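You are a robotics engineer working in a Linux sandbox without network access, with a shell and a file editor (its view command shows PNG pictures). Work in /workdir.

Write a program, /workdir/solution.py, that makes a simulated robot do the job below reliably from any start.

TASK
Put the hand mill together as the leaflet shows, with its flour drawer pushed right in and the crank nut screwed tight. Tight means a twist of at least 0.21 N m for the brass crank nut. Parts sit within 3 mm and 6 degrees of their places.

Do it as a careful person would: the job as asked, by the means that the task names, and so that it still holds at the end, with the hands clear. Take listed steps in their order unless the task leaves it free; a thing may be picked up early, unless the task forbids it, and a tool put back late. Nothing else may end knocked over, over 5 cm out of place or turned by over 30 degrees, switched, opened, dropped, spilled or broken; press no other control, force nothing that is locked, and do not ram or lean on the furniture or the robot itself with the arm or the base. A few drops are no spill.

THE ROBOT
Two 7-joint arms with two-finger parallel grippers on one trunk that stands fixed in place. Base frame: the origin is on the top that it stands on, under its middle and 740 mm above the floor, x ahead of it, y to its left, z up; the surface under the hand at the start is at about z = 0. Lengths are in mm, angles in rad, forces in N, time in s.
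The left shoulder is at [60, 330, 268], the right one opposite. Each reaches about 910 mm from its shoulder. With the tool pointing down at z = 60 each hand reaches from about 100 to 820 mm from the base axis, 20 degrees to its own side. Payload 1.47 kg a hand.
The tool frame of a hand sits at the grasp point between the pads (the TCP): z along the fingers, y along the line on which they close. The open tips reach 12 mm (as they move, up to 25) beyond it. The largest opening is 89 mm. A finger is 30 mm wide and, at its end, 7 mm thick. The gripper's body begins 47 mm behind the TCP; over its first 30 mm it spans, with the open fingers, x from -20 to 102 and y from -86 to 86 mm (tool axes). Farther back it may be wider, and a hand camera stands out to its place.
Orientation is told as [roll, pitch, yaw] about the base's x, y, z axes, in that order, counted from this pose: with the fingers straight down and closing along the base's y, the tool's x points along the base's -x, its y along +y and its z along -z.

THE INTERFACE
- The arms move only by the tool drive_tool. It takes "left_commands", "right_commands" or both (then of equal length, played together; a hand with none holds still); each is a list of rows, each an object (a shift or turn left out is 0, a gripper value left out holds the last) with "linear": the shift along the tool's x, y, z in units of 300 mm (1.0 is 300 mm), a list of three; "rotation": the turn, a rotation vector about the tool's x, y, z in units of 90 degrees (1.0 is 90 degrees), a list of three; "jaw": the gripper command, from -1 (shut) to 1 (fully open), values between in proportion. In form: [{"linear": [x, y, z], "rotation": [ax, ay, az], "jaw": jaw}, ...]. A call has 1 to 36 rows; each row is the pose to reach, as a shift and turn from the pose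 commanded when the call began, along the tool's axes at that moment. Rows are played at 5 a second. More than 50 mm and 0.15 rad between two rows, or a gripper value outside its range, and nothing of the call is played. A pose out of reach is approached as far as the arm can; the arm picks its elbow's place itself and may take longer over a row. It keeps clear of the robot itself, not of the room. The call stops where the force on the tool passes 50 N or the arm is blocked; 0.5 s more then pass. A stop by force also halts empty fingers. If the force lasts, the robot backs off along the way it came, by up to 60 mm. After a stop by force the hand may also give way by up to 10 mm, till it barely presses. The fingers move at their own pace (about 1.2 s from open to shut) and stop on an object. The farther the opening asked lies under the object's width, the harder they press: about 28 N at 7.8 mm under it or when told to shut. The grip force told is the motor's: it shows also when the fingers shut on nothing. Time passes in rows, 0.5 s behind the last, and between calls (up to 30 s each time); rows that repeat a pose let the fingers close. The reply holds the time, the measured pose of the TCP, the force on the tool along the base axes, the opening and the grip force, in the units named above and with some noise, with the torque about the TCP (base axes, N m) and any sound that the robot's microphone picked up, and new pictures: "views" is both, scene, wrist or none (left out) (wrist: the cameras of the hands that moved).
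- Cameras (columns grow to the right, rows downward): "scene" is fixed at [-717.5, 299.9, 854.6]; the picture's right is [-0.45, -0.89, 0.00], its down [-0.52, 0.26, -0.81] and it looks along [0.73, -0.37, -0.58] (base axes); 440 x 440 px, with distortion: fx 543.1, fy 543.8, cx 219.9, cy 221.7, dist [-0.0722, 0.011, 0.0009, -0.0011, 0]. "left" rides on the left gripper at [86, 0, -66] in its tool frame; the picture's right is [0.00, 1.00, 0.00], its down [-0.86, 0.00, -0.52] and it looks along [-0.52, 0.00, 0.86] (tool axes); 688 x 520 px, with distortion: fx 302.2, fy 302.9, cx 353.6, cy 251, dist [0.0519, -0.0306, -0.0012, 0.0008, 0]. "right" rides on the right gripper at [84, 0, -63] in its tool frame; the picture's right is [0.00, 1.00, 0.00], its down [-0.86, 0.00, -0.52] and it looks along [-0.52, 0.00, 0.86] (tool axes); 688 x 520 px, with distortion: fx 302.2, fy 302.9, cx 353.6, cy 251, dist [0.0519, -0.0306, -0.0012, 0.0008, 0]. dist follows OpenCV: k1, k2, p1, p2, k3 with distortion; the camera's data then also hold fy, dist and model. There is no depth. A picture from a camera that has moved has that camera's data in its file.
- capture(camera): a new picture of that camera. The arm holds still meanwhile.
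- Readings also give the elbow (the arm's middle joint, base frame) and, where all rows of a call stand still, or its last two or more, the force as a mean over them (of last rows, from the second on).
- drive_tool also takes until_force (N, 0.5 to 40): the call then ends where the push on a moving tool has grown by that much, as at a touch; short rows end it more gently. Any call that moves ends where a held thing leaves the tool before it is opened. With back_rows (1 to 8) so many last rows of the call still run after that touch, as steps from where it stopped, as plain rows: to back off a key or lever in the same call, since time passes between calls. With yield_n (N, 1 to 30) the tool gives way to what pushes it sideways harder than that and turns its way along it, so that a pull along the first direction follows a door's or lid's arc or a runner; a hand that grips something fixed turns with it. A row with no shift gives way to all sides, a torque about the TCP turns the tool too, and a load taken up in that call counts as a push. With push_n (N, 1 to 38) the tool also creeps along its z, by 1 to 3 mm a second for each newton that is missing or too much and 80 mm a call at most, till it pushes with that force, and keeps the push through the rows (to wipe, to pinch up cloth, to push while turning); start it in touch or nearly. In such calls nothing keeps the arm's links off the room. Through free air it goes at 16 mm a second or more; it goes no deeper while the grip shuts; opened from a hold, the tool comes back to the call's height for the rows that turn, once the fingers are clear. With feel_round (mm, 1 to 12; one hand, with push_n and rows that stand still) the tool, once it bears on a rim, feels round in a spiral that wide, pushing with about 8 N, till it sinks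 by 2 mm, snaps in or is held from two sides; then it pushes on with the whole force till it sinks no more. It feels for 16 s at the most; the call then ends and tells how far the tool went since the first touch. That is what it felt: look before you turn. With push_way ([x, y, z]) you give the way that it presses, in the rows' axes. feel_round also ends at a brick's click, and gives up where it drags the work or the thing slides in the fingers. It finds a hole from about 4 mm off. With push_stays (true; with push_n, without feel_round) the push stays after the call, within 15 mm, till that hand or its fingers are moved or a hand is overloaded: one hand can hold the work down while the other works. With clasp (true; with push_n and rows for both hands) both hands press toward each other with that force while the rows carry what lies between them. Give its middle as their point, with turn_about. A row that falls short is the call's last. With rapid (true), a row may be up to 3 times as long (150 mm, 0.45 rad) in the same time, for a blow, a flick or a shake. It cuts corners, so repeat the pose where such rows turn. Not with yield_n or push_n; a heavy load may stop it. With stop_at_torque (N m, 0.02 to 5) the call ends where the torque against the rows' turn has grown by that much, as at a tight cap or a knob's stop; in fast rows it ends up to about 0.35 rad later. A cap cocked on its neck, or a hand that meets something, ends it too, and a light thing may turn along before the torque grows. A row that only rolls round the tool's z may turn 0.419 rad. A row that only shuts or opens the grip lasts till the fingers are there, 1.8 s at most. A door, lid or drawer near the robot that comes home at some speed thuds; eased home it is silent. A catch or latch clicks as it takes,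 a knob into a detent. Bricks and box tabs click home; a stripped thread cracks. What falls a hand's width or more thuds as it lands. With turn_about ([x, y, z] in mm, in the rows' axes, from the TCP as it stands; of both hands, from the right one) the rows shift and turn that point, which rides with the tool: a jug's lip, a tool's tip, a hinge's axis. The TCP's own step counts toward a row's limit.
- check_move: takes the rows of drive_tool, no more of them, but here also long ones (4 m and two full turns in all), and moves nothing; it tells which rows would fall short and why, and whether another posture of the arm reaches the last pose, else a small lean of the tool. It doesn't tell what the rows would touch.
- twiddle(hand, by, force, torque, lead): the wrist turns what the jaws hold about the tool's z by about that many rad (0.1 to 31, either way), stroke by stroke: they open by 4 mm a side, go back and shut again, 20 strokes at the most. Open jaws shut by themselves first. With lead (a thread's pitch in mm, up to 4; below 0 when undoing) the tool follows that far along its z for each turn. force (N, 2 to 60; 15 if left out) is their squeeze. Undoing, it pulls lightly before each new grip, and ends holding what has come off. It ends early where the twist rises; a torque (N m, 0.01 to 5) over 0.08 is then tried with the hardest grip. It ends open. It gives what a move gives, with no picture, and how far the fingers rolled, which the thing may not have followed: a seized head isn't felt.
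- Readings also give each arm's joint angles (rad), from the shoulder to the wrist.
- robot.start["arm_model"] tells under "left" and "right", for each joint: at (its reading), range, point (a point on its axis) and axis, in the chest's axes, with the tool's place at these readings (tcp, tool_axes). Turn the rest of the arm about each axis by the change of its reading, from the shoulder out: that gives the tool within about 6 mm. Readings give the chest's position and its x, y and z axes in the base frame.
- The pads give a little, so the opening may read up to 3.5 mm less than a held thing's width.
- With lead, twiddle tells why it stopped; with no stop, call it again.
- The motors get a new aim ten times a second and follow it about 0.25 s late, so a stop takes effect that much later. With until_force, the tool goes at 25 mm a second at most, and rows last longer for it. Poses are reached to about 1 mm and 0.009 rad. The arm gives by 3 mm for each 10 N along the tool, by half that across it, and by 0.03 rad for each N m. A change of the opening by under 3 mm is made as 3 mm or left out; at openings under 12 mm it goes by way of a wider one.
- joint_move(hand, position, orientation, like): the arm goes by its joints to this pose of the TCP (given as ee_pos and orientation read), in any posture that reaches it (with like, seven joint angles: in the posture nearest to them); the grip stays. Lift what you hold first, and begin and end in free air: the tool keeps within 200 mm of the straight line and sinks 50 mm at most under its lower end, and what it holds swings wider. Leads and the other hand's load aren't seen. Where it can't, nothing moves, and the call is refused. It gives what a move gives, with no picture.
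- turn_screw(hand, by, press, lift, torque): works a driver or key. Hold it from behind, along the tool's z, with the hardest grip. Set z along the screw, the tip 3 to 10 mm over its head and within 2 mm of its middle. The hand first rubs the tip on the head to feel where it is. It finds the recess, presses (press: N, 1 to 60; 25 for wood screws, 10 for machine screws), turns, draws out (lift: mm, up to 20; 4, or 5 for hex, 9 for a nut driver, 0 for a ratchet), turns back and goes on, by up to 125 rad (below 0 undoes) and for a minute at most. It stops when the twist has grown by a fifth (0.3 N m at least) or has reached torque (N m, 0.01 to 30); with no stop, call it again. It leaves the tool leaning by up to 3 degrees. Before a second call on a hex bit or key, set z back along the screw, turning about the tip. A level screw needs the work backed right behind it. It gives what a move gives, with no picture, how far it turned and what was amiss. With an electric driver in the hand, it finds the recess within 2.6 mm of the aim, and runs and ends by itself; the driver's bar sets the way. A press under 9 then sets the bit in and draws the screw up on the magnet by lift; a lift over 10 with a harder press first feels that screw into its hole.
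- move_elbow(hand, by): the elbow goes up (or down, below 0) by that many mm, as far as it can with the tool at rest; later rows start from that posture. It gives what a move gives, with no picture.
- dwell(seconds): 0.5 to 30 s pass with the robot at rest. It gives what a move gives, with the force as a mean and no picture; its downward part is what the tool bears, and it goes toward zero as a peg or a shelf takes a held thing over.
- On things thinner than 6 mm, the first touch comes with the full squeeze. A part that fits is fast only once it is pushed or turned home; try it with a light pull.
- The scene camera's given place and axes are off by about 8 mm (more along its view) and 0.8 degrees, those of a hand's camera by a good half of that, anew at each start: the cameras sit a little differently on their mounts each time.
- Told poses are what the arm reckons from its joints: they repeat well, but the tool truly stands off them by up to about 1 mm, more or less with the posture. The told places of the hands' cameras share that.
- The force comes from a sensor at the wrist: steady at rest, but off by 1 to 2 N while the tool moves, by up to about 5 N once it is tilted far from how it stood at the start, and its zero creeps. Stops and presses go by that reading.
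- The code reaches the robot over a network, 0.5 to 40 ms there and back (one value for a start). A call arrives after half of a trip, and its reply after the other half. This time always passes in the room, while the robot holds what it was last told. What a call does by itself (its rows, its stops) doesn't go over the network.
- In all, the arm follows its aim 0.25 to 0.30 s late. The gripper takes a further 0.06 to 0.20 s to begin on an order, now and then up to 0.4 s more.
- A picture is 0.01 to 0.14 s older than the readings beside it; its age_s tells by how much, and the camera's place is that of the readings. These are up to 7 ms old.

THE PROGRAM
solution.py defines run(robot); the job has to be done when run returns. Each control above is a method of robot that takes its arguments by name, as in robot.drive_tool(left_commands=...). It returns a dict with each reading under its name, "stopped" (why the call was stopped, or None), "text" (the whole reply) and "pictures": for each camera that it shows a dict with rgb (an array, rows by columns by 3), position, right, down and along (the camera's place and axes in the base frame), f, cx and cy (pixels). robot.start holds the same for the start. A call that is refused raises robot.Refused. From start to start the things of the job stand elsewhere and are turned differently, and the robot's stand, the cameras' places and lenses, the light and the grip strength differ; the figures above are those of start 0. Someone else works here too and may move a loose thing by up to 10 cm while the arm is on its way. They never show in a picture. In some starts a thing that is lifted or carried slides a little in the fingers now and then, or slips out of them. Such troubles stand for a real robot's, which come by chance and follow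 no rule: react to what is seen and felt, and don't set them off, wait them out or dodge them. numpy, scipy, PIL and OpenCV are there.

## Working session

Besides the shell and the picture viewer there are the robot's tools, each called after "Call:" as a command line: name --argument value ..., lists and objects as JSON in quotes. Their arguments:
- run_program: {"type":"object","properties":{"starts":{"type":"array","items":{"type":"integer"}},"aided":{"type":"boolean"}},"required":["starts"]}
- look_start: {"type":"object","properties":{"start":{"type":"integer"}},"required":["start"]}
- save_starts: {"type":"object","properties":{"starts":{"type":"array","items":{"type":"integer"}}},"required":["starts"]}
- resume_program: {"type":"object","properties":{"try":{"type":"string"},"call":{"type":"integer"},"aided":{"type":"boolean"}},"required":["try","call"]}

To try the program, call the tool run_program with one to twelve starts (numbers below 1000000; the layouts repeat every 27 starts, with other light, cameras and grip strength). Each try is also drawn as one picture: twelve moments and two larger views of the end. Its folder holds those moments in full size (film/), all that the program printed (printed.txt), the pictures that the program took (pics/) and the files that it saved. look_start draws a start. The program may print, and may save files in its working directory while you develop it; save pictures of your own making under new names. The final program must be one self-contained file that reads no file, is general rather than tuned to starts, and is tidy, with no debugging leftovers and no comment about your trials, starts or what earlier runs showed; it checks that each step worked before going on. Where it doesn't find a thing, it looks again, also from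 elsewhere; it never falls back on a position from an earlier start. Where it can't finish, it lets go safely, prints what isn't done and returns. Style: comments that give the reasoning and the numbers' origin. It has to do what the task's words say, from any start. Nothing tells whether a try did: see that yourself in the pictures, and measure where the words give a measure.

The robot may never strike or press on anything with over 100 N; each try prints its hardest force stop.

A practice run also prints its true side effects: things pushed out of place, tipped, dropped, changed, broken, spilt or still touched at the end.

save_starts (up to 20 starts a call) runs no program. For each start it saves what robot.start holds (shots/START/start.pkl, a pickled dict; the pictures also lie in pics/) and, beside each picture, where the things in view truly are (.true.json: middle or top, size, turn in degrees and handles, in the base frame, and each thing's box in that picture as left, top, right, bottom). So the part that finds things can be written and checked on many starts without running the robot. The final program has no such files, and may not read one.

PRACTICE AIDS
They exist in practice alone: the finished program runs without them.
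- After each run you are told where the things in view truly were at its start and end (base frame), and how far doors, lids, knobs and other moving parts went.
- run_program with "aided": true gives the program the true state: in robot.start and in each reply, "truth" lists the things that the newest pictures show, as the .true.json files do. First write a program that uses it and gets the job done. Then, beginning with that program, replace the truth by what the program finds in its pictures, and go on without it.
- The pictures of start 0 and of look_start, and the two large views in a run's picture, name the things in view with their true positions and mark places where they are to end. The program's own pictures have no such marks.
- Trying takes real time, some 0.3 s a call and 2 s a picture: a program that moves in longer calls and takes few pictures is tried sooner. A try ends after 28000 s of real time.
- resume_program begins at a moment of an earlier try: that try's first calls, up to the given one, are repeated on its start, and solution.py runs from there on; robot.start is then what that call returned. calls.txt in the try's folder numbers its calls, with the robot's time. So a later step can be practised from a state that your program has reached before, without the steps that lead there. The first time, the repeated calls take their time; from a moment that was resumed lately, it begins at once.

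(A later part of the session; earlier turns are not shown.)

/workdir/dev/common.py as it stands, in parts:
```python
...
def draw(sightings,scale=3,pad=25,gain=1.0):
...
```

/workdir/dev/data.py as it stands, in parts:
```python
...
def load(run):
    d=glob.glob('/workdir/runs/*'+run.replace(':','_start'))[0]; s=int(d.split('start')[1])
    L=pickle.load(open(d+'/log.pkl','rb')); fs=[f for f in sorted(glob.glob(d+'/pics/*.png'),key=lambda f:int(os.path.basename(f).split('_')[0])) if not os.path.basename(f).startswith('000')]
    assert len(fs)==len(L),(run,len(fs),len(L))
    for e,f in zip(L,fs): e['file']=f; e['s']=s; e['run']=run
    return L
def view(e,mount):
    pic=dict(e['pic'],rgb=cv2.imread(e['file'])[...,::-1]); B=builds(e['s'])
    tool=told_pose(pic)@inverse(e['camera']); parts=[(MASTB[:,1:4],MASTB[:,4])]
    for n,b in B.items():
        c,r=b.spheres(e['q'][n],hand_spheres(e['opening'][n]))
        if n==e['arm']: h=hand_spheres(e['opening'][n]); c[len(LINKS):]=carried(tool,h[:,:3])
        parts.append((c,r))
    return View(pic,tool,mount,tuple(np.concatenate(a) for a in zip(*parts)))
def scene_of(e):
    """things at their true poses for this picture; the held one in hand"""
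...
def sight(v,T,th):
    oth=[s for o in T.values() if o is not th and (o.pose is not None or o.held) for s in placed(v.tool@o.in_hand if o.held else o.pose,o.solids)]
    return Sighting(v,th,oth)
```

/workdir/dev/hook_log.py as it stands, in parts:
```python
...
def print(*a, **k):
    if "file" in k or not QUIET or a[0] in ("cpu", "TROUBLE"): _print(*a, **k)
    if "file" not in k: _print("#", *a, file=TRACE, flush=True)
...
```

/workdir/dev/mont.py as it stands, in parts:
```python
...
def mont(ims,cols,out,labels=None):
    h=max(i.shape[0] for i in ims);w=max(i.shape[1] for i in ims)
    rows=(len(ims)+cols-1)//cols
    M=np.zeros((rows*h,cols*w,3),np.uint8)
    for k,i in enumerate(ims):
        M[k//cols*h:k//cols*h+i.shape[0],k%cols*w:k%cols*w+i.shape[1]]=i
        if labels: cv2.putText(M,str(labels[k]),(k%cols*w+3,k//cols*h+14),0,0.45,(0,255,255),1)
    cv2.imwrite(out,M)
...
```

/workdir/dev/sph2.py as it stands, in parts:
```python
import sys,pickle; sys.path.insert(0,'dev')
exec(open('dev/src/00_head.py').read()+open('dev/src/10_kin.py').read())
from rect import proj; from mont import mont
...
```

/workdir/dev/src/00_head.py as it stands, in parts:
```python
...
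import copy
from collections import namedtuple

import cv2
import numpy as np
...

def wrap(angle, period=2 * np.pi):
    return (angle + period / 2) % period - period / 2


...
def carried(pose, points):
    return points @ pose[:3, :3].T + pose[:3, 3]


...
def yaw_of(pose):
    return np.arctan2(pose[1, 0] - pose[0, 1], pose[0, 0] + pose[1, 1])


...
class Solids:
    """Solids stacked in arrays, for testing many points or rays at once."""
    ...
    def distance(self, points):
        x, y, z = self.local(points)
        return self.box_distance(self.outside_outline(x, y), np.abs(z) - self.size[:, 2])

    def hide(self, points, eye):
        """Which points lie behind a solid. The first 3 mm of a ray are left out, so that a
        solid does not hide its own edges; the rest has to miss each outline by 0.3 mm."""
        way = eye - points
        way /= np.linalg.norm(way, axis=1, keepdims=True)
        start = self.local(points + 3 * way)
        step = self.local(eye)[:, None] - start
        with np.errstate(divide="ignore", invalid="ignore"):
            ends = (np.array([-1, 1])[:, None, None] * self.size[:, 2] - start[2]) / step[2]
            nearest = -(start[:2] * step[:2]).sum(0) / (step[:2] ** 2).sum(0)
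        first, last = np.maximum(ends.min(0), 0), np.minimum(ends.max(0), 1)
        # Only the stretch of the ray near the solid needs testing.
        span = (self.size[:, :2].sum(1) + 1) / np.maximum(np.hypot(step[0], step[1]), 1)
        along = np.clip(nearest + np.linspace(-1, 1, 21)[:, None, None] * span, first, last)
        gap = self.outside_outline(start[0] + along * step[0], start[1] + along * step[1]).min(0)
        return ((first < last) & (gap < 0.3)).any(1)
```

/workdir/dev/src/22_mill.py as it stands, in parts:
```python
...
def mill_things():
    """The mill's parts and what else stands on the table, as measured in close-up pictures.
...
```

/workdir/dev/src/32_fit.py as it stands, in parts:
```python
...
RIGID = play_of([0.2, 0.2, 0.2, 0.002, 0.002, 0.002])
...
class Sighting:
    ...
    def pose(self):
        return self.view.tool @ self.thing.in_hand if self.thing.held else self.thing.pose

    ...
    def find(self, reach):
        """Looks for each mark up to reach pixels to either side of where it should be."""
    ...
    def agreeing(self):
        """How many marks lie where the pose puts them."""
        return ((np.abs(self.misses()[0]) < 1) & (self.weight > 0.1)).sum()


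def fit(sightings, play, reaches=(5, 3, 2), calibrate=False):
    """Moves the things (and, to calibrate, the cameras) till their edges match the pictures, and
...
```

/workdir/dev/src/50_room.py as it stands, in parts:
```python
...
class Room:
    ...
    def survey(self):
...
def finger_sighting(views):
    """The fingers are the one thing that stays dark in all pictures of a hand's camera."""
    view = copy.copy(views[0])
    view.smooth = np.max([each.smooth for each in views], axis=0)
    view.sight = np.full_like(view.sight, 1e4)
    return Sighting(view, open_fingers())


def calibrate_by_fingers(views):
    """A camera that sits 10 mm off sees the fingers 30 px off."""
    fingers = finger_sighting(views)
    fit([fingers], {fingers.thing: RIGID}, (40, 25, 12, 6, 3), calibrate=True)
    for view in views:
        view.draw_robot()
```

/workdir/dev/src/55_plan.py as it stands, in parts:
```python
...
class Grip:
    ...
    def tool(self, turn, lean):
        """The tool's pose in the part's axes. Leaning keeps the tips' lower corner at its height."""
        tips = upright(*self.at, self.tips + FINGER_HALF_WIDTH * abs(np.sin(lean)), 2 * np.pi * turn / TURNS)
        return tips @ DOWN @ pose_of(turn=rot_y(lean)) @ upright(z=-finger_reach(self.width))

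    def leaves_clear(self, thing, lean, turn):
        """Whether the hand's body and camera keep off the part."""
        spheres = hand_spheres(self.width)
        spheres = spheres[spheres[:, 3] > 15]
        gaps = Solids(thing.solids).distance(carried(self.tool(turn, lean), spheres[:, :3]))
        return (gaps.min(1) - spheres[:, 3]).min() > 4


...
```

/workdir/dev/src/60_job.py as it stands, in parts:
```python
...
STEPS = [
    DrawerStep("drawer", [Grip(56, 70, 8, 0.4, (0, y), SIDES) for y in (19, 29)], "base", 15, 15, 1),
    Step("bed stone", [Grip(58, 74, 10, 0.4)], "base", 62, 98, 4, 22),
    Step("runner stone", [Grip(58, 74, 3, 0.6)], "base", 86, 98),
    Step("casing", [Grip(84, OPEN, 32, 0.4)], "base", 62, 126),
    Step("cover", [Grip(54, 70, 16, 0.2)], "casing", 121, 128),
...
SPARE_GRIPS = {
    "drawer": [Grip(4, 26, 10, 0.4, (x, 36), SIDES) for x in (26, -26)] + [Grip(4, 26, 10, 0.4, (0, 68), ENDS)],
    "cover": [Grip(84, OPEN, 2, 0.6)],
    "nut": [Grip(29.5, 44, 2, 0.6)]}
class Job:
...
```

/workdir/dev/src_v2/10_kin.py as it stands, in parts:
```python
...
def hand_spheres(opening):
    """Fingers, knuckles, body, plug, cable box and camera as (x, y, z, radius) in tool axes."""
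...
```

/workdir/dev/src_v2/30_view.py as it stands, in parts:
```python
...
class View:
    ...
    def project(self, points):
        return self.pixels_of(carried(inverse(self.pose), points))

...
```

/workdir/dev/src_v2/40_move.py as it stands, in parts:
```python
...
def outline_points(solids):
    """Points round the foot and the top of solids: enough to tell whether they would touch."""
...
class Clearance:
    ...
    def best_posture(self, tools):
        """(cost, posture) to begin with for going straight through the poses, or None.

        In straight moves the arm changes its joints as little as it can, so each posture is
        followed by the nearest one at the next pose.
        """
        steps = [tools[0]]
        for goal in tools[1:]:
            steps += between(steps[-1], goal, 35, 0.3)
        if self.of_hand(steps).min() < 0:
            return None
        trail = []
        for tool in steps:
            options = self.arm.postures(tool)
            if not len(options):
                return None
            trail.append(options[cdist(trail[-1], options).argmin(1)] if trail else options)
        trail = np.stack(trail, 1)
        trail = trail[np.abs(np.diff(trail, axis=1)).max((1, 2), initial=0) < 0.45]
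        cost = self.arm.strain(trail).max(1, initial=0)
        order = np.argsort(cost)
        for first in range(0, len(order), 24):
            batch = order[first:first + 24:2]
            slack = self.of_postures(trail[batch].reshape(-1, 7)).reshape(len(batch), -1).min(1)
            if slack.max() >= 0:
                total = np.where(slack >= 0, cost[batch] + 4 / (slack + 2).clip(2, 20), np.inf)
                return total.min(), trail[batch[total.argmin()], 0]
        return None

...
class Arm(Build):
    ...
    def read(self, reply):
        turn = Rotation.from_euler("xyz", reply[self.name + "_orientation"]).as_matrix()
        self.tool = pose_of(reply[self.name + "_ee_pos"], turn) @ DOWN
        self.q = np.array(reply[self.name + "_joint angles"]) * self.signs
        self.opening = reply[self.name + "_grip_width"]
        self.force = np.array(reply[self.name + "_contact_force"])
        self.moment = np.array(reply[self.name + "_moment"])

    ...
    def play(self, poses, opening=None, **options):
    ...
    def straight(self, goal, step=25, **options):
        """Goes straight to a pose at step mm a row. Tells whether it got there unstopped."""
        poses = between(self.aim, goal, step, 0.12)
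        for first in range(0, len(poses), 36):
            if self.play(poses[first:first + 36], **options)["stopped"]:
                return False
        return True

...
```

```bash
cd /workdir/dev; cat > t_a.py <<'E'
from data import *
L=load('018:7'); e=L[-2] if L[-1]['where']!='pick' else L[-1]
for x in L[-4:]: print(x['call'],x['where'],x['arm'],x['mount'],x['poses']['drawer'][:3,3],np.degrees(yaw_of(x['poses']['drawer'])))
e=[x for x in L if x['call']==44][0]
v=view(e,e['mount']); T=scene_of(e); print(T['drawer'].pose[:3,3],np.degrees(yaw_of(T['drawer'].pose)))
s=sight(v,T,T['drawer']); a=draw([s],3)
T['drawer'].pose=e['poses']['drawer']; s=sight(v,T,T['drawer']); b=draw([s],3)
mont([cv2.imread(e['file']),a,b],3,'v.png')
E
python3 t_a.py
```

```text
27 pick right [ 2.07  3.97 12.59  0.   -0.    0.  ] [103.84 -77.48   0.  ] 107.79876739539166
31 put_down right [ 2.07  3.97 12.59  0.   -0.    0.  ] [103.84 -77.48   0.  ] 107.79876739539166
44 pick left [-1.76 -3.79 -0.59  0.   -0.01 -0.05] [ 320.27 -410.45    0.  ] 22.939945782023315
45 run left [-1.76 -3.79 -0.59  0.   -0.01 -0.05] [ 320.27 -410.45    0.  ] 22.939945782023315
[ 320.81 -410.41    0.  ] 23.0
```

View /workdir/dev/v.png

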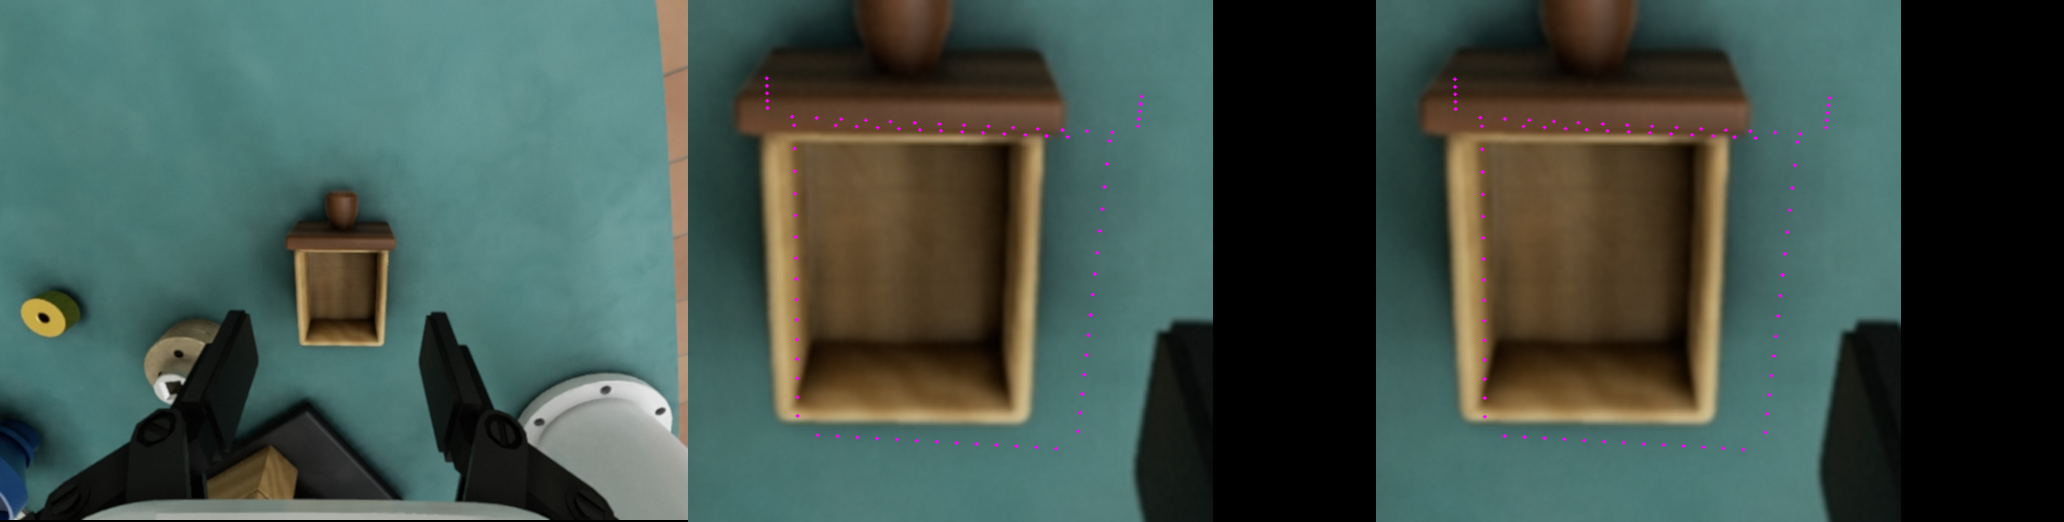

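```bash
cd /workdir/dev; cat t_cal.py; cat > t_a.py <<'E'
from data import *
L=load('018:7'); ims=[]
for arm in ('left','right'):
    es=[x for x in L if x['where']=='look_round' and x['arm']==arm]
    m=np.zeros(6); vs=[view(e,m) for e in es]
    f=finger_sighting(vs); f.view.rgb=f.view.smooth
    a=draw([f],2,60,2)
    for r in (40,25,12,6,3):
        q=fit([f],{f.thing:RIGID},(r,),calibrate=True); print(arm,r,q,m[:3],m[3:]*1000)
    ims+=[a,draw([f],2,60,2)]
mont(ims,2,'v.png')
E
python3 t_a.py
```

```text
from data import *
P,Mo,D=pickle.load(open('bundle.pkl','rb'))
class R(Room):
    def __init__(s): s.arms=[]
for r in ['011:16','012:2','012:5','012:9','014:10','014:16']:
    L=load(r); room=R(); room.things=mill_things(); ms={a:np.zeros(6) for a in('left','right')}
    rounds={a:[view(e,ms[a]) for e in L[:8] if e['arm']==a] for a in ms}
    for vs in rounds.values(): calibrate_by_fingers(vs)
    TP=true_poses(list(L[7]['all_truth'].values())); rng=np.random.default_rng(0)
    for n,p in TP.items(): room.things[n].pose=p@upright(*rng.normal(0,2,2),0,rng.normal(0,.03))
    room.overview=sum(rounds.values(),[]); m0={a:m.copy() for a,m in ms.items()}
    t=time.time(); room.calibrate(rounds.values()); t=time.time()-t
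    for a in ms:
        cam=next(e['camera'] for e in L if e['arm']==a); pts=np.array([[0,0,20.],[0,0,100],[60,40,120]])
        def err(m):
            true=cam@small_move(Mo[(r,a)]); est=cam@small_move(m); d=carried(inverse(true),pts)@est[:3,:3].T
            return est[:3,3,None].T+d*((pts[:,2]-est[2,3])/d[:,2])[:,None]-pts
        print(r,a,(ms[a]-Mo[(r,a)])*[1,1,1,1e3,1e3,1e3],'err',err(ms[a])[:,:2].ravel(),'| fingers only',np.abs(err(m0[a])).max().round(1))
    print('   things',np.array([np.hypot(*(room.things[n].pose-p)[:2,3]) for n,p in TP.items() if n not in('leaflet','shaft')]).round(1),round(t,1))
left 40 0.16071428571428573 [ 0.2  -1.64 -1.81] [ 13.77 -18.02 -30.99]
left 25 0.26785714285714285 [-1.97 -2.63 -1.2 ] [ 14.94 -10.64 -53.41]
left 12 0.32142857142857145 [-0.93 -3.83 -0.93] [  5.82 -19.16 -54.8 ]
left 6 0.32142857142857145 [-0.56 -3.93 -0.64] [  3.07 -20.69 -49.56]
left 3 0.32142857142857145 [-0.77 -4.17 -1.  ] [ -0.77 -15.22 -42.24]
right 40 0.5892857142857143 [ 1.69  3.22 12.85] [ 1.85 -6.95  7.46]
right 25 1.0 [ 0.77  3.82 12.99] [-1.84 -0.76  1.5 ]
right 12 1.0 [ 0.85  3.75 13.  ] [-2.55 -1.49  1.44]
right 6 1.0 [ 0.82  3.81 12.96] [-1.73 -1.2   1.39]
right 3 1.0 [ 0.8   3.8  12.93] [-1.79 -1.13  1.28]
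```

View /workdir/dev/v.png

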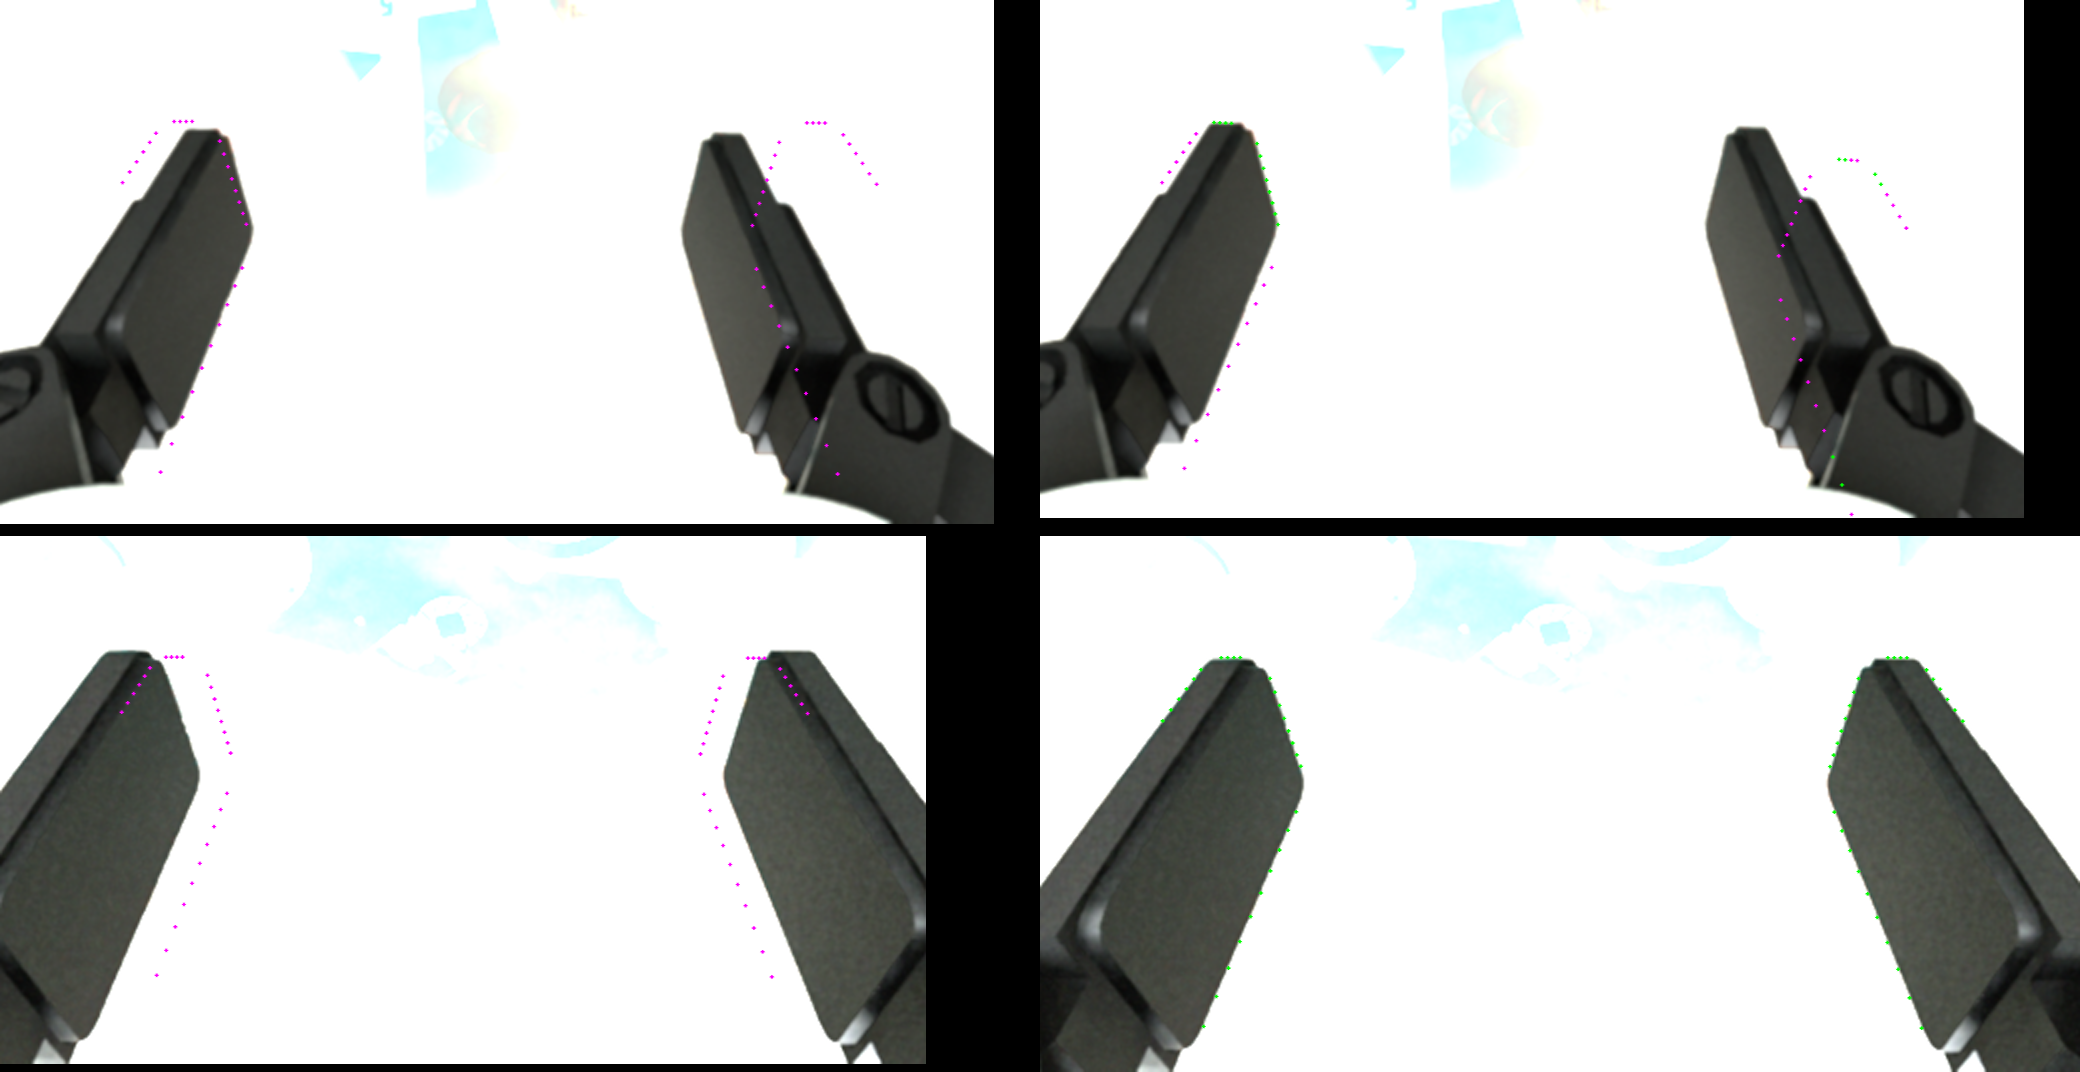

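```bash
cd /workdir/dev; ls ../runs/006_start4/pics | wc -l; cat > t_a.py <<'E'
from data import *
ims=[];lab=[]
for r in ['018:2','012:9']:
  L=load(r); seen=set()
  for e in L:
    if e['where']=='pick' and not e['load']:
        T=scene_of(e); v=view(e,e['mount'])
        n=min((n for n in T if T[n].pose is not None and n!='holder'),key=lambda n:np.linalg.norm(T[n].pose[:2,3]-e['tool'][:2,3]))
        if n in seen: continue
        seen.add(n)
        px=v.project(carried(T[n].pose,outline_points(T[n].solids))); px=px[px[:,0]>-500]
        c=(px.min(0)+px.max(0))/2; h=(px.max(0)-px.min(0)).max()/2+12
        M=np.array([[150/h,0,150-c[0]*150/h],[0,150/h,150-c[1]*150/h]])
        ims.append(cv2.warpAffine(cv2.imread(e['file']),M,(300,300),flags=cv2.INTER_CUBIC)); lab.append(n)
mont(ims,6,'v.png',lab)
E
python3 t_a.py
```

```text
88
```

View /workdir/dev/v.png

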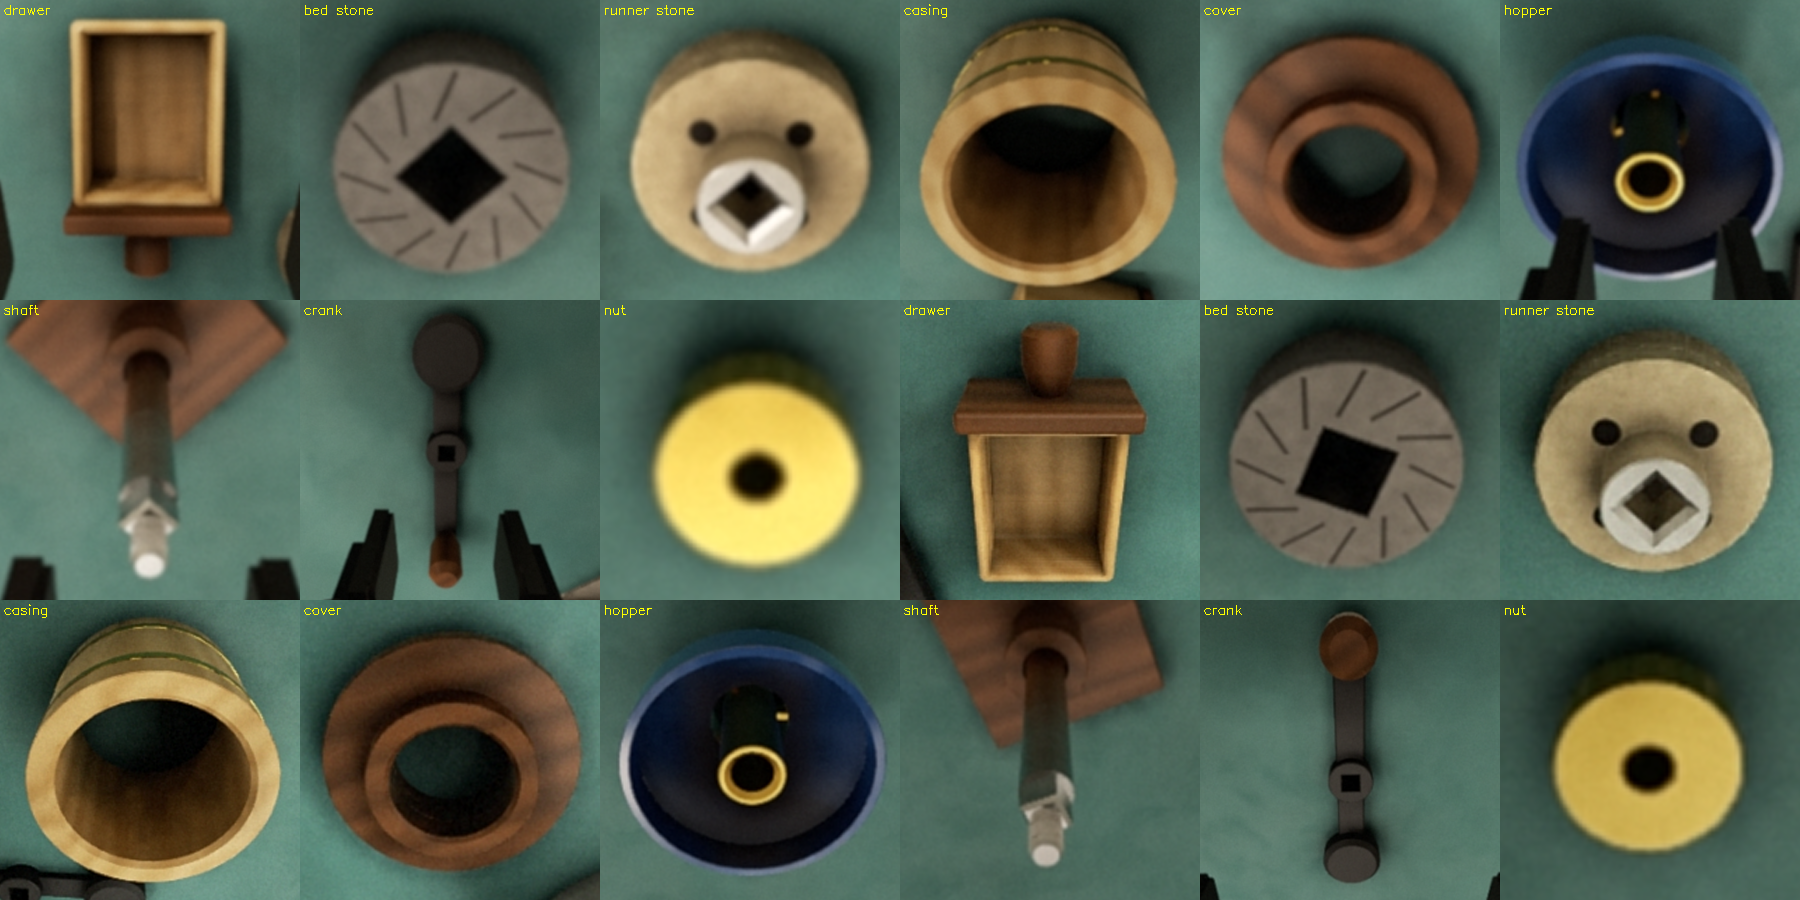

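```bash
cd /workdir/dev; cp -r src src_v3; python3 - <<'E'
import re
def sub(f,a,b):
    s=open('src/'+f).read(); assert s.count(a)==1,(f,a,s.count(a)); open('src/'+f,'w').write(s.replace(a,b))
sub('50_room.py','''    """A camera that sits 10 mm off sees the fingers 30 px off."""
    fingers = finger_sighting(views)
    fit([fingers], {fingers.thing: RIGID}, (40, 25, 12, 6, 3), calibrate=True)
''','''    """A camera that sits 10 mm off sees the fingers 30 px off, so the fit begins at many places."""
    mount, results = views[0].mount, []
    for shift in product((0, -7, 7), (0, -7, 7), (0, -10, 10, -20, 20)):
        mount[:] = *shift, 0, 0, 0
        fingers = finger_sighting(views)
        share = fit([fingers], {fingers.thing: RIGID}, (25, 12, 6, 3), calibrate=True)
        results.append((share, mount.copy()))
        if share > 0.95:
            break
    mount[:] = max(results, key=first)[1]
''')
sub('00_head.py','from collections import namedtuple\n','from collections import namedtuple\nfrom itertools import product\n')
sub('00_head.py','''def wrap(angle''','''def first(option):
    return option[0]


def wrap(angle''')
s=open('src/40_move.py').read()
s=s.replace('''for first in range(0, len(order), 24):
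            batch = order[first:first + 24:2]''','''for begin in range(0, len(order), 24):
            batch = order[begin:begin + 24:2]''').replace('''for first in range(0, len(poses), 36):
            if self.play(poses[first:first + 36]''','''for begin in range(0, len(poses), 36):
            if self.play(poses[begin:begin + 36]''')
open('src/40_move.py','w').write(s)
sub('00_head.py','''first, last = np.maximum(ends.min(0), 0), np.minimum(ends.max(0), 1)''','''enter, leave = np.maximum(ends.min(0), 0), np.minimum(ends.max(0), 1)''')
sub('00_head.py','''* span, first, last)''','''* span, enter, leave)''')
sub('00_head.py','''((first < last) &''','''((enter < leave) &''')
sub('55_plan.py','''        """Whether the hand's body and camera keep off the part."""
        spheres = hand_spheres(self.width)
        spheres = spheres[spheres[:, 3] > 15]
        gaps = Solids(thing.solids).distance(carried(self.tool(turn, lean), spheres[:, :3]))
        return (gaps.min(1) - spheres[:, 3]).min() > 4
''','''        """Whether the hand keeps off all of the part but what the fingers are meant to hold."""
        spheres, solids = hand_spheres(self.width), Solids(thing.solids)
        straight, leaning = (solids.distance(carried(self.tool(turn, each), spheres[:, :3])) - spheres[:, 3:]
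                             for each in (0, lean))
        finger = spheres[:, 3] < 15
        beside = straight[finger].min(0) > 2.5
        return leaning[~finger].min() > 4 and leaning[finger][:, beside].min(initial=9) > 2.5
''')
sub('55_plan.py','finger = spheres[:, 3] < 15','finger = spheres[:, 2] > -70 + 0 * spheres[:, 3]') if 0 else None
E
cat > hook_survey.py <<'E'
def _survey_only(self):
    self.room.survey()
    print("cpu", [(a.name, a.mount.round(3).tolist()) for a in self.room.arms][:0])
Job.run = _survey_only
E
./build.sh log aid survey; cat > t_a.py <<'E'
from data import *
for r in ['018:7','018:2','018:13','011:16']:
  L=load(r)
  for arm in ('left','right'):
    es=[x for x in L if x['where']=='look_round' and x['arm']==arm]
    m=np.zeros(6); vs=[view(e,m) for e in es]; t=time.time()
    calibrate_by_fingers(vs); f=finger_sighting(vs); f.find(2); print(r,arm,m[:3],m[3:]*1000,f.agreeing()/len(f.edges),time.time()-t)
T=mill_things()
for st in STEPS:
    for g in st.grips+SPARE_GRIPS.get(st.name,[]):
        print(st.name,g.width,g.at,[(t,[l for l in (0,.2,-.2,.4,-.4,.6,-.6) if abs(l)<=g.lean and g.leaves_clear(T[st.name],l,t)]) for t in list(g.turns)[:2]])
E
python3 t_a.py
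```

```text
1898 solution.py
018:7 left [  5.73  -5.32 -18.69] [ 4.04  3.58 -7.42] 1.0 0.11705493927001953
018:7 right [ 0.84  3.82 12.99] [-1.79 -1.37  1.71] 1.0 0.03681588172912598
018:2 left [ -1.07  -2.57 -10.52] [1.42 4.3  0.06] 1.0 0.037570953369140625
018:2 right [-1.36  5.02 -4.86] [ 1.74 -4.65 -6.6 ] 1.0 0.03799629211425781
018:13 left [-0.47  2.1   2.17] [-1.7   2.92 -3.06] 1.0 0.03484773635864258
018:13 right [ -0.64   5.02 -11.27] [-2.29 -5.31 -2.57] 1.0 0.0362856388092041
011:16 left [0.22 0.17 1.18] [-2.29  0.41 -1.68] 1.0 0.034697771072387695
011:16 right [1.29 2.21 0.3 ] [-3.48 -0.34 12.1 ] 1.0 0.03724789619445801
drawer 56 (0, 19) [(4, [0, 0.2, 0.4]), (12, [0, -0.2, -0.4])]
drawer 56 (0, 29) [(4, [0, 0.2, -0.2, 0.4, -0.4]), (12, [0, 0.2, -0.2, 0.4, -0.4])]
drawer 4 (26, 36) [(4, [0, 0.2, -0.2, 0.4, -0.4]), (12, [0, 0.2, -0.2, 0.4, -0.4])]
drawer 4 (-26, 36) [(4, [0, 0.2, -0.2, 0.4, -0.4]), (12, [0, 0.2, -0.2, 0.4, -0.4])]
drawer 4 (0, 68) [(0, [0, 0.2, -0.2, 0.4, -0.4]), (8, [0, 0.2, -0.2, 0.4, -0.4])]
bed stone 58 (0, 0) [(0, [0, 0.2, -0.2, 0.4, -0.4]), (1, [0, 0.2, -0.2, 0.4, -0.4])]
runner stone 58 (0, 0) [(0, [0, 0.2, -0.2, 0.4, -0.4, 0.6, -0.6]), (1, [0, 0.2, -0.2, 0.4, -0.4, 0.6, -0.6])]
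casing 84 (0, 0) [(0, [0, 0.2, -0.2, 0.4, -0.4]), (1, [0, 0.2, -0.2, 0.4, -0.4])]
cover 54 (0, 0) [(0, [0, 0.2, -0.2]), (1, [0, 0.2, -0.2])]
cover 84 (0, 0) [(0, [0, 0.2, -0.2, 0.4, -0.4, 0.6, -0.6]), (1, [0, 0.2, -0.2, 0.4, -0.4, 0.6, -0.6])]
hopper 22.4 (0, 0) [(0, [0, 0.2, -0.2, 0.4, -0.4]), (1, [0, 0.2, -0.2, 0.4, -0.4])]
shaft 14.2 (0, 0) [(0, [0, 0.2, -0.2, 0.4, -0.4, 0.6, -0.6]), (1, [0, 0.2, -0.2, 0.4, -0.4, 0.6, -0.6])]
crank 25 (0, 0) [(0, [0, 0.2, -0.2]), (8, [0, 0.2, -0.2])]
nut 29.5 (0, 0) [(0, [0]), (1, [0])]
nut 29.5 (0, 0) [(0, [0, 0.2, -0.2, 0.4, -0.4, 0.6, -0.6]), (1, [0, 0.2, -0.2, 0.4, -0.4, 0.6, -0.6])]
```

Call:
run_program --starts '[0,1,3,4,6,8,11,12,15]' --aided true

```text
start 0: the program ran to its end; ended at 20 s after 17 calls; force stops 0; side effects: none; picture: runs/019_start0/film.png
truly, at the start (base frame, mm): hand mill base middle [188.0, -224.0, 49.0], turned -126.0 degrees; flour drawer middle [121.0, -39.0, 20.0], turned 40.0 degrees; grey bed stone middle [438.0, -379.0, 12.0], turned 70.0 degrees; beige runner stone middle [271.0, -491.0, 20.0], turned -160.0 degrees; stone casing middle [255.0, 48.0, 33.0], turned 15.0 degrees; mill cover middle [48.0, 123.0, 14.0], turned -52.0 degrees; blue hopper middle [540.0, -158.0, 30.0], turned -41.0 degrees; drive shaft middle [626.0, -238.0, 80.0], turned -46.0 degrees; mill crank middle [196.0, 176.0, 23.0], turned -118.0 degrees; brass crank nut middle [302.0, -117.0, 9.0], turned -77.0 degrees; mill leaflet middle [565.0, 83.0, 133.0], turned -44.0 degrees; shaft holder middle [626.0, -238.0, 20.0], turned -46.0 degrees
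truly, at the end (base frame, mm): hand mill base middle [188.0, -224.0, 49.0], turned -126.0 degrees; flour drawer middle [121.0, -39.0, 20.0], turned 40.0 degrees; grey bed stone middle [438.0, -379.0, 12.0], turned 70.0 degrees; beige runner stone middle [271.0, -491.0, 20.0], turned -160.0 degrees; stone casing middle [255.0, 48.0, 33.0], turned 15.0 degrees; mill cover middle [48.0, 123.0, 14.0], turned -52.0 degrees; blue hopper middle [540.0, -158.0, 30.0], turned -41.0 degrees; drive shaft middle [626.0, -238.0, 80.0], turned -46.0 degrees; mill crank middle [196.0, 176.0, 23.0], turned -118.0 degrees; brass crank nut middle [302.0, -117.0, 9.0], turned -77.0 degrees; mill leaflet middle [565.0, 83.0, 133.0], turned -44.0 degrees
cpu []
cpu 1 calls 17 pics 8

start 1: the program ran to its end; ended at 21 s after 17 calls; force stops 0; side effects: none; picture: runs/019_start1/film.png
truly, at the start (base frame, mm): hand mill base middle [430.0, 124.0, 49.0], turned 52.0 degrees; flour drawer middle [301.0, 328.0, 20.0], turned -159.0 degrees; grey bed stone middle [357.0, -47.0, 12.0], turned -70.0 degrees; stone casing middle [598.0, 230.0, 33.0], turned 165.0 degrees; mill cover middle [478.0, 356.0, 14.0], turned -85.0 degrees; blue hopper middle [198.0, 106.0, 30.0], turned 66.0 degrees; drive shaft middle [134.0, -204.0, 80.0], turned -138.0 degrees; mill crank middle [599.0, 434.0, 23.0], turned -64.0 degrees; brass crank nut middle [251.0, -110.0, 9.0], turned 88.0 degrees; mill leaflet middle [570.0, -88.0, 133.0], turned -133.0 degrees
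truly, at the end (base frame, mm): hand mill base middle [430.0, 124.0, 49.0], turned 52.0 degrees; flour drawer middle [301.0, 328.0, 20.0], turned -159.0 degrees; grey bed stone middle [357.0, -47.0, 12.0], turned -70.0 degrees; beige runner stone middle [107.0, 34.0, 20.0], turned 90.0 degrees; stone casing middle [598.0, 230.0, 33.0], turned 165.0 degrees; mill cover middle [478.0, 356.0, 14.0], turned -85.0 degrees; blue hopper middle [198.0, 106.0, 30.0], turned 66.0 degrees; drive shaft middle [134.0, -204.0, 80.0], turned -138.0 degrees; mill crank middle [599.0, 434.0, 23.0], turned -64.0 degrees; brass crank nut middle [251.0, -110.0, 9.0], turned 88.0 degrees; shaft holder middle [134.0, -204.0, 20.0], turned -138.0 degrees; mill leaflet middle [570.0, -88.0, 133.0], turned -133.0 degrees
cpu []
cpu 1 calls 17 pics 8

start 3: the program ran to its end; ended at 20 s after 16 calls; force stops 0; side effects: none; picture: runs/019_start3/film.png
truly, at the start (base frame, mm): hand mill base middle [447.0, -132.0, 49.0], turned -135.0 degrees; flour drawer middle [137.0, -83.0, 20.0], turned -50.0 degrees; grey bed stone middle [424.0, -434.0, 12.0], turned 27.0 degrees; beige runner stone middle [332.0, -374.0, 20.0], turned 31.0 degrees; stone casing middle [336.0, 171.0, 33.0], turned 153.0 degrees; mill cover middle [234.0, -252.0, 14.0], turned -101.0 degrees; blue hopper middle [387.0, -268.0, 30.0], turned -129.0 degrees; drive shaft middle [590.0, -253.0, 80.0], turned -67.0 degrees; mill crank middle [241.0, 88.0, 23.0], turned 138.0 degrees; brass crank nut middle [571.0, -422.0, 9.0], turned 105.0 degrees; mill leaflet middle [617.0, 18.0, 133.0], turned -38.0 degrees; shaft holder middle [590.0, -253.0, 20.0], turned -67.0 degrees
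truly, at the end (base frame, mm): hand mill base middle [447.0, -132.0, 49.0], turned -135.0 degrees; flour drawer middle [137.0, -83.0, 20.0], turned -50.0 degrees; grey bed stone middle [424.0, -434.0, 12.0], turned 27.0 degrees; beige runner stone middle [332.0, -374.0, 20.0], turned 31.0 degrees; stone casing middle [336.0, 171.0, 33.0], turned 153.0 degrees; mill cover middle [234.0, -252.0, 14.0], turned -101.0 degrees; blue hopper middle [387.0, -268.0, 30.0], turned -129.0 degrees; drive shaft middle [590.0, -253.0, 80.0], turned -67.0 degrees; mill crank middle [241.0, 88.0, 23.0], turned 138.0 degrees; brass crank nut middle [571.0, -422.0, 9.0], turned 105.0 degrees; shaft holder middle [590.0, -253.0, 20.0], turned -67.0 degrees; mill leaflet middle [617.0, 18.0, 133.0], turned -38.0 degrees
cpu []
cpu 1 calls 16 pics 8

start 4: the program ran to its end; ended at 18 s after 16 calls; force stops 0; side effects: none; picture: runs/019_start4/film.png
truly, at the start (base frame, mm): hand mill base middle [403.0, -144.0, 49.0], turned -40.0 degrees; flour drawer middle [220.0, -302.0, 20.0], turned 167.0 degrees; grey bed stone middle [596.0, -458.0, 12.0], turned -130.0 degrees; beige runner stone middle [479.0, -392.0, 20.0], turned -79.0 degrees; stone casing middle [350.0, 31.0, 33.0], turned 81.0 degrees; mill cover middle [239.0, -45.0, 14.0], turned -76.0 degrees; blue hopper middle [621.0, -251.0, 30.0], turned -75.0 degrees; drive shaft middle [723.0, -341.0, 80.0], turned -24.0 degrees; mill crank middle [315.0, 258.0, 23.0], turned 99.0 degrees; brass crank nut middle [428.0, -303.0, 9.0], turned -16.0 degrees; mill leaflet middle [613.0, 49.0, 133.0], turned -48.0 degrees
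truly, at the end (base frame, mm): hand mill base middle [403.0, -144.0, 49.0], turned -40.0 degrees; flour drawer middle [220.0, -302.0, 20.0], turned 167.0 degrees; grey bed stone middle [596.0, -458.0, 12.0], turned -130.0 degrees; beige runner stone middle [479.0, -392.0, 20.0], turned -79.0 degrees; stone casing middle [350.0, 31.0, 33.0], turned 81.0 degrees; mill cover middle [239.0, -45.0, 14.0], turned -76.0 degrees; blue hopper middle [621.0, -251.0, 30.0], turned -75.0 degrees; drive shaft middle [723.0, -341.0, 80.0], turned -24.0 degrees; mill crank middle [315.0, 258.0, 23.0], turned 99.0 degrees; brass crank nut middle [428.0, -303.0, 9.0], turned -16.0 degrees; mill leaflet middle [613.0, 49.0, 133.0], turned -48.0 degrees
cpu []
cpu 1 calls 16 pics 8

start 6: the program ran to its end; ended at 20 s after 17 calls; force stops 0; side effects: none; picture: runs/019_start6/film.png
truly, at the start (base frame, mm): hand mill base middle [277.0, -346.0, 49.0], turned -159.0 degrees; flour drawer middle [303.0, -78.0, 20.0], turned 94.0 degrees; grey bed stone middle [789.0, -351.0, 12.0], turned -177.0 degrees; beige runner stone middle [398.0, -470.0, 20.0], turned -80.0 degrees; stone casing middle [385.0, 24.0, 33.0], turned -49.0 degrees; mill cover middle [164.0, 27.0, 14.0], turned -33.0 degrees; blue hopper middle [514.0, -146.0, 30.0], turned -40.0 degrees; drive shaft middle [635.0, -407.0, 80.0], turned -42.0 degrees; mill crank middle [141.0, 187.0, 23.0], turned 83.0 degrees; brass crank nut middle [558.0, -246.0, 9.0], turned -10.0 degrees; shaft holder middle [635.0, -407.0, 20.0], turned -42.0 degrees; mill leaflet middle [678.0, -64.0, 133.0], turned -45.0 degrees
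truly, at the end (base frame, mm): hand mill base middle [277.0, -346.0, 49.0], turned -159.0 degrees; flour drawer middle [303.0, -78.0, 20.0], turned 94.0 degrees; grey bed stone middle [789.0, -351.0, 12.0], turned -177.0 degrees; beige runner stone middle [398.0, -470.0, 20.0], turned -80.0 degrees; stone casing middle [385.0, 24.0, 33.0], turned -49.0 degrees; mill cover middle [164.0, 27.0, 14.0], turned -33.0 degrees; blue hopper middle [514.0, -146.0, 30.0], turned -40.0 degrees; drive shaft middle [635.0, -407.0, 80.0], turned -42.0 degrees; mill crank middle [141.0, 187.0, 23.0], turned 83.0 degrees; brass crank nut middle [558.0, -246.0, 9.0], turned -10.0 degrees
cpu []
cpu 1 calls 17 pics 8

start 8: the program ran to its end; ended at 21 s after 17 calls; force stops 0; side effects: none; picture: runs/019_start8/film.png
truly, at the start (base frame, mm): hand mill base middle [471.0, -181.0, 49.0], turned 109.0 degrees; flour drawer middle [163.0, -241.0, 20.0], turned -172.0 degrees; grey bed stone middle [431.0, -416.0, 12.0], turned -93.0 degrees; beige runner stone middle [556.0, -528.0, 20.0], turned -143.0 degrees; stone casing middle [451.0, 192.0, 33.0], turned -14.0 degrees; mill cover middle [228.0, -51.0, 14.0], turned 173.0 degrees; blue hopper middle [306.0, -374.0, 30.0], turned 64.0 degrees; drive shaft middle [648.0, -367.0, 80.0], turned -5.0 degrees; mill crank middle [195.0, 165.0, 23.0], turned -57.0 degrees; brass crank nut middle [529.0, -351.0, 9.0], turned -105.0 degrees; shaft holder middle [648.0, -367.0, 20.0], turned -5.0 degrees
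truly, at the end (base frame, mm): hand mill base middle [471.0, -181.0, 49.0], turned 109.0 degrees; flour drawer middle [163.0, -241.0, 20.0], turned -172.0 degrees; grey bed stone middle [431.0, -416.0, 12.0], turned -93.0 degrees; beige runner stone middle [556.0, -528.0, 20.0], turned -143.0 degrees; stone casing middle [451.0, 192.0, 33.0], turned -14.0 degrees; mill cover middle [228.0, -51.0, 14.0], turned 173.0 degrees; blue hopper middle [306.0, -374.0, 30.0], turned 64.0 degrees; drive shaft middle [648.0, -367.0, 80.0], turned -5.0 degrees; mill crank middle [195.0, 165.0, 23.0], turned -57.0 degrees; brass crank nut middle [529.0, -351.0, 9.0], turned -105.0 degrees
cpu []
cpu 1 calls 17 pics 8

start 11: the program ran to its end; ended at 21 s after 17 calls; force stops 0; side effects: none; picture: runs/019_start11/film.png
truly, at the start (base frame, mm): hand mill base middle [298.0, -51.0, 49.0], turned -138.0 degrees; flour drawer middle [195.0, -173.0, 20.0], turned -30.0 degrees; grey bed stone middle [359.0, -246.0, 12.0], turned 132.0 degrees; beige runner stone middle [486.0, -147.0, 20.0], turned 14.0 degrees; stone casing middle [232.0, -336.0, 33.0], turned -28.0 degrees; mill cover middle [99.0, 207.0, 14.0], turned -138.0 degrees; blue hopper middle [397.0, -566.0, 30.0], turned -132.0 degrees; drive shaft middle [575.0, -390.0, 80.0], turned -33.0 degrees; mill crank middle [176.0, 112.0, 23.0], turned 30.0 degrees; brass crank nut middle [435.0, -286.0, 9.0], turned -29.0 degrees; mill leaflet middle [536.0, 42.0, 133.0], turned -45.0 degrees; shaft holder middle [575.0, -390.0, 20.0], turned -33.0 degrees
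truly, at the end (base frame, mm): hand mill base middle [298.0, -51.0, 49.0], turned -138.0 degrees; flour drawer middle [195.0, -173.0, 20.0], turned -30.0 degrees; grey bed stone middle [359.0, -246.0, 12.0], turned 132.0 degrees; beige runner stone middle [486.0, -147.0, 20.0], turned 14.0 degrees; stone casing middle [232.0, -336.0, 33.0], turned -28.0 degrees; mill cover middle [99.0, 207.0, 14.0], turned -138.0 degrees; blue hopper middle [397.0, -566.0, 30.0], turned -132.0 degrees; drive shaft middle [575.0, -390.0, 80.0], turned -33.0 degrees; mill crank middle [176.0, 112.0, 23.0], turned 30.0 degrees; brass crank nut middle [435.0, -286.0, 9.0], turned -29.0 degrees; mill leaflet middle [536.0, 42.0, 133.0], turned -45.0 degrees
cpu []
cpu 1 calls 17 pics 8

start 12: the program ran to its end; ended at 19 s after 16 calls; force stops 0; side effects: none; picture: runs/019_start12/film.png
truly, at the start (base frame, mm): hand mill base middle [364.0, -52.0, 49.0], turned -144.0 degrees; flour drawer middle [194.0, -131.0, 20.0], turned 15.0 degrees; grey bed stone middle [305.0, -191.0, 12.0], turned -124.0 degrees; beige runner stone middle [475.0, -261.0, 20.0], turned 15.0 degrees; stone casing middle [240.0, 123.0, 33.0], turned -161.0 degrees; mill cover middle [74.0, 104.0, 14.0], turned -114.0 degrees; blue hopper middle [206.0, -292.0, 30.0], turned 47.0 degrees; drive shaft middle [663.0, -242.0, 80.0], turned -14.0 degrees; mill crank middle [296.0, 323.0, 23.0], turned 53.0 degrees; brass crank nut middle [398.0, -219.0, 9.0], turned 125.0 degrees; mill leaflet middle [555.0, 63.0, 133.0], turned -41.0 degrees
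truly, at the end (base frame, mm): hand mill base middle [364.0, -52.0, 49.0], turned -144.0 degrees; flour drawer middle [194.0, -131.0, 20.0], turned 15.0 degrees; grey bed stone middle [305.0, -191.0, 12.0], turned -124.0 degrees; beige runner stone middle [475.0, -261.0, 20.0], turned 15.0 degrees; stone casing middle [240.0, 123.0, 33.0], turned -161.0 degrees; mill cover middle [74.0, 104.0, 14.0], turned -114.0 degrees; blue hopper middle [206.0, -292.0, 30.0], turned 47.0 degrees; drive shaft middle [663.0, -242.0, 80.0], turned -14.0 degrees; mill crank middle [296.0, 323.0, 23.0], turned 53.0 degrees; brass crank nut middle [398.0, -219.0, 9.0], turned 125.0 degrees; mill leaflet middle [555.0, 63.0, 133.0], turned -41.0 degrees
cpu []
cpu 1 calls 16 pics 8

start 15: the program ran to its end; ended at 21 s after 17 calls; force stops 0; side effects: none; picture: runs/019_start15/film.png
truly, at the start (base frame, mm): hand mill base middle [291.0, -272.0, 49.0], turned -62.0 degrees; flour drawer middle [213.0, -102.0, 20.0], turned -49.0 degrees; grey bed stone middle [528.0, -288.0, 12.0], turned -152.0 degrees; beige runner stone middle [433.0, -410.0, 20.0], turned -40.0 degrees; stone casing middle [360.0, 35.0, 33.0], turned -100.0 degrees; mill cover middle [141.0, -37.0, 14.0], turned 141.0 degrees; blue hopper middle [589.0, -187.0, 30.0], turned -166.0 degrees; drive shaft middle [693.0, -387.0, 80.0], turned -56.0 degrees; mill crank middle [241.0, 139.0, 23.0], turned -85.0 degrees; brass crank nut middle [511.0, -381.0, 9.0], turned -14.0 degrees; shaft holder middle [693.0, -387.0, 20.0], turned -56.0 degrees; mill leaflet middle [625.0, 39.0, 133.0], turned -45.0 degrees
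truly, at the end (base frame, mm): hand mill base middle [291.0, -272.0, 49.0], turned -62.0 degrees; flour drawer middle [213.0, -102.0, 20.0], turned -49.0 degrees; grey bed stone middle [528.0, -288.0, 12.0], turned -152.0 degrees; beige runner stone middle [433.0, -410.0, 20.0], turned -40.0 degrees; stone casing middle [360.0, 35.0, 33.0], turned -100.0 degrees; mill cover middle [141.0, -37.0, 14.0], turned 141.0 degrees; blue hopper middle [589.0, -187.0, 30.0], turned -166.0 degrees; drive shaft middle [693.0, -387.0, 80.0], turned -56.0 degrees; mill crank middle [241.0, 139.0, 23.0], turned -85.0 degrees; brass crank nut middle [511.0, -381.0, 9.0], turned -14.0 degrees; mill leaflet middle [625.0, 39.0, 133.0], turned -45.0 degrees
cpu []
cpu 1 calls 17 pics 8
```

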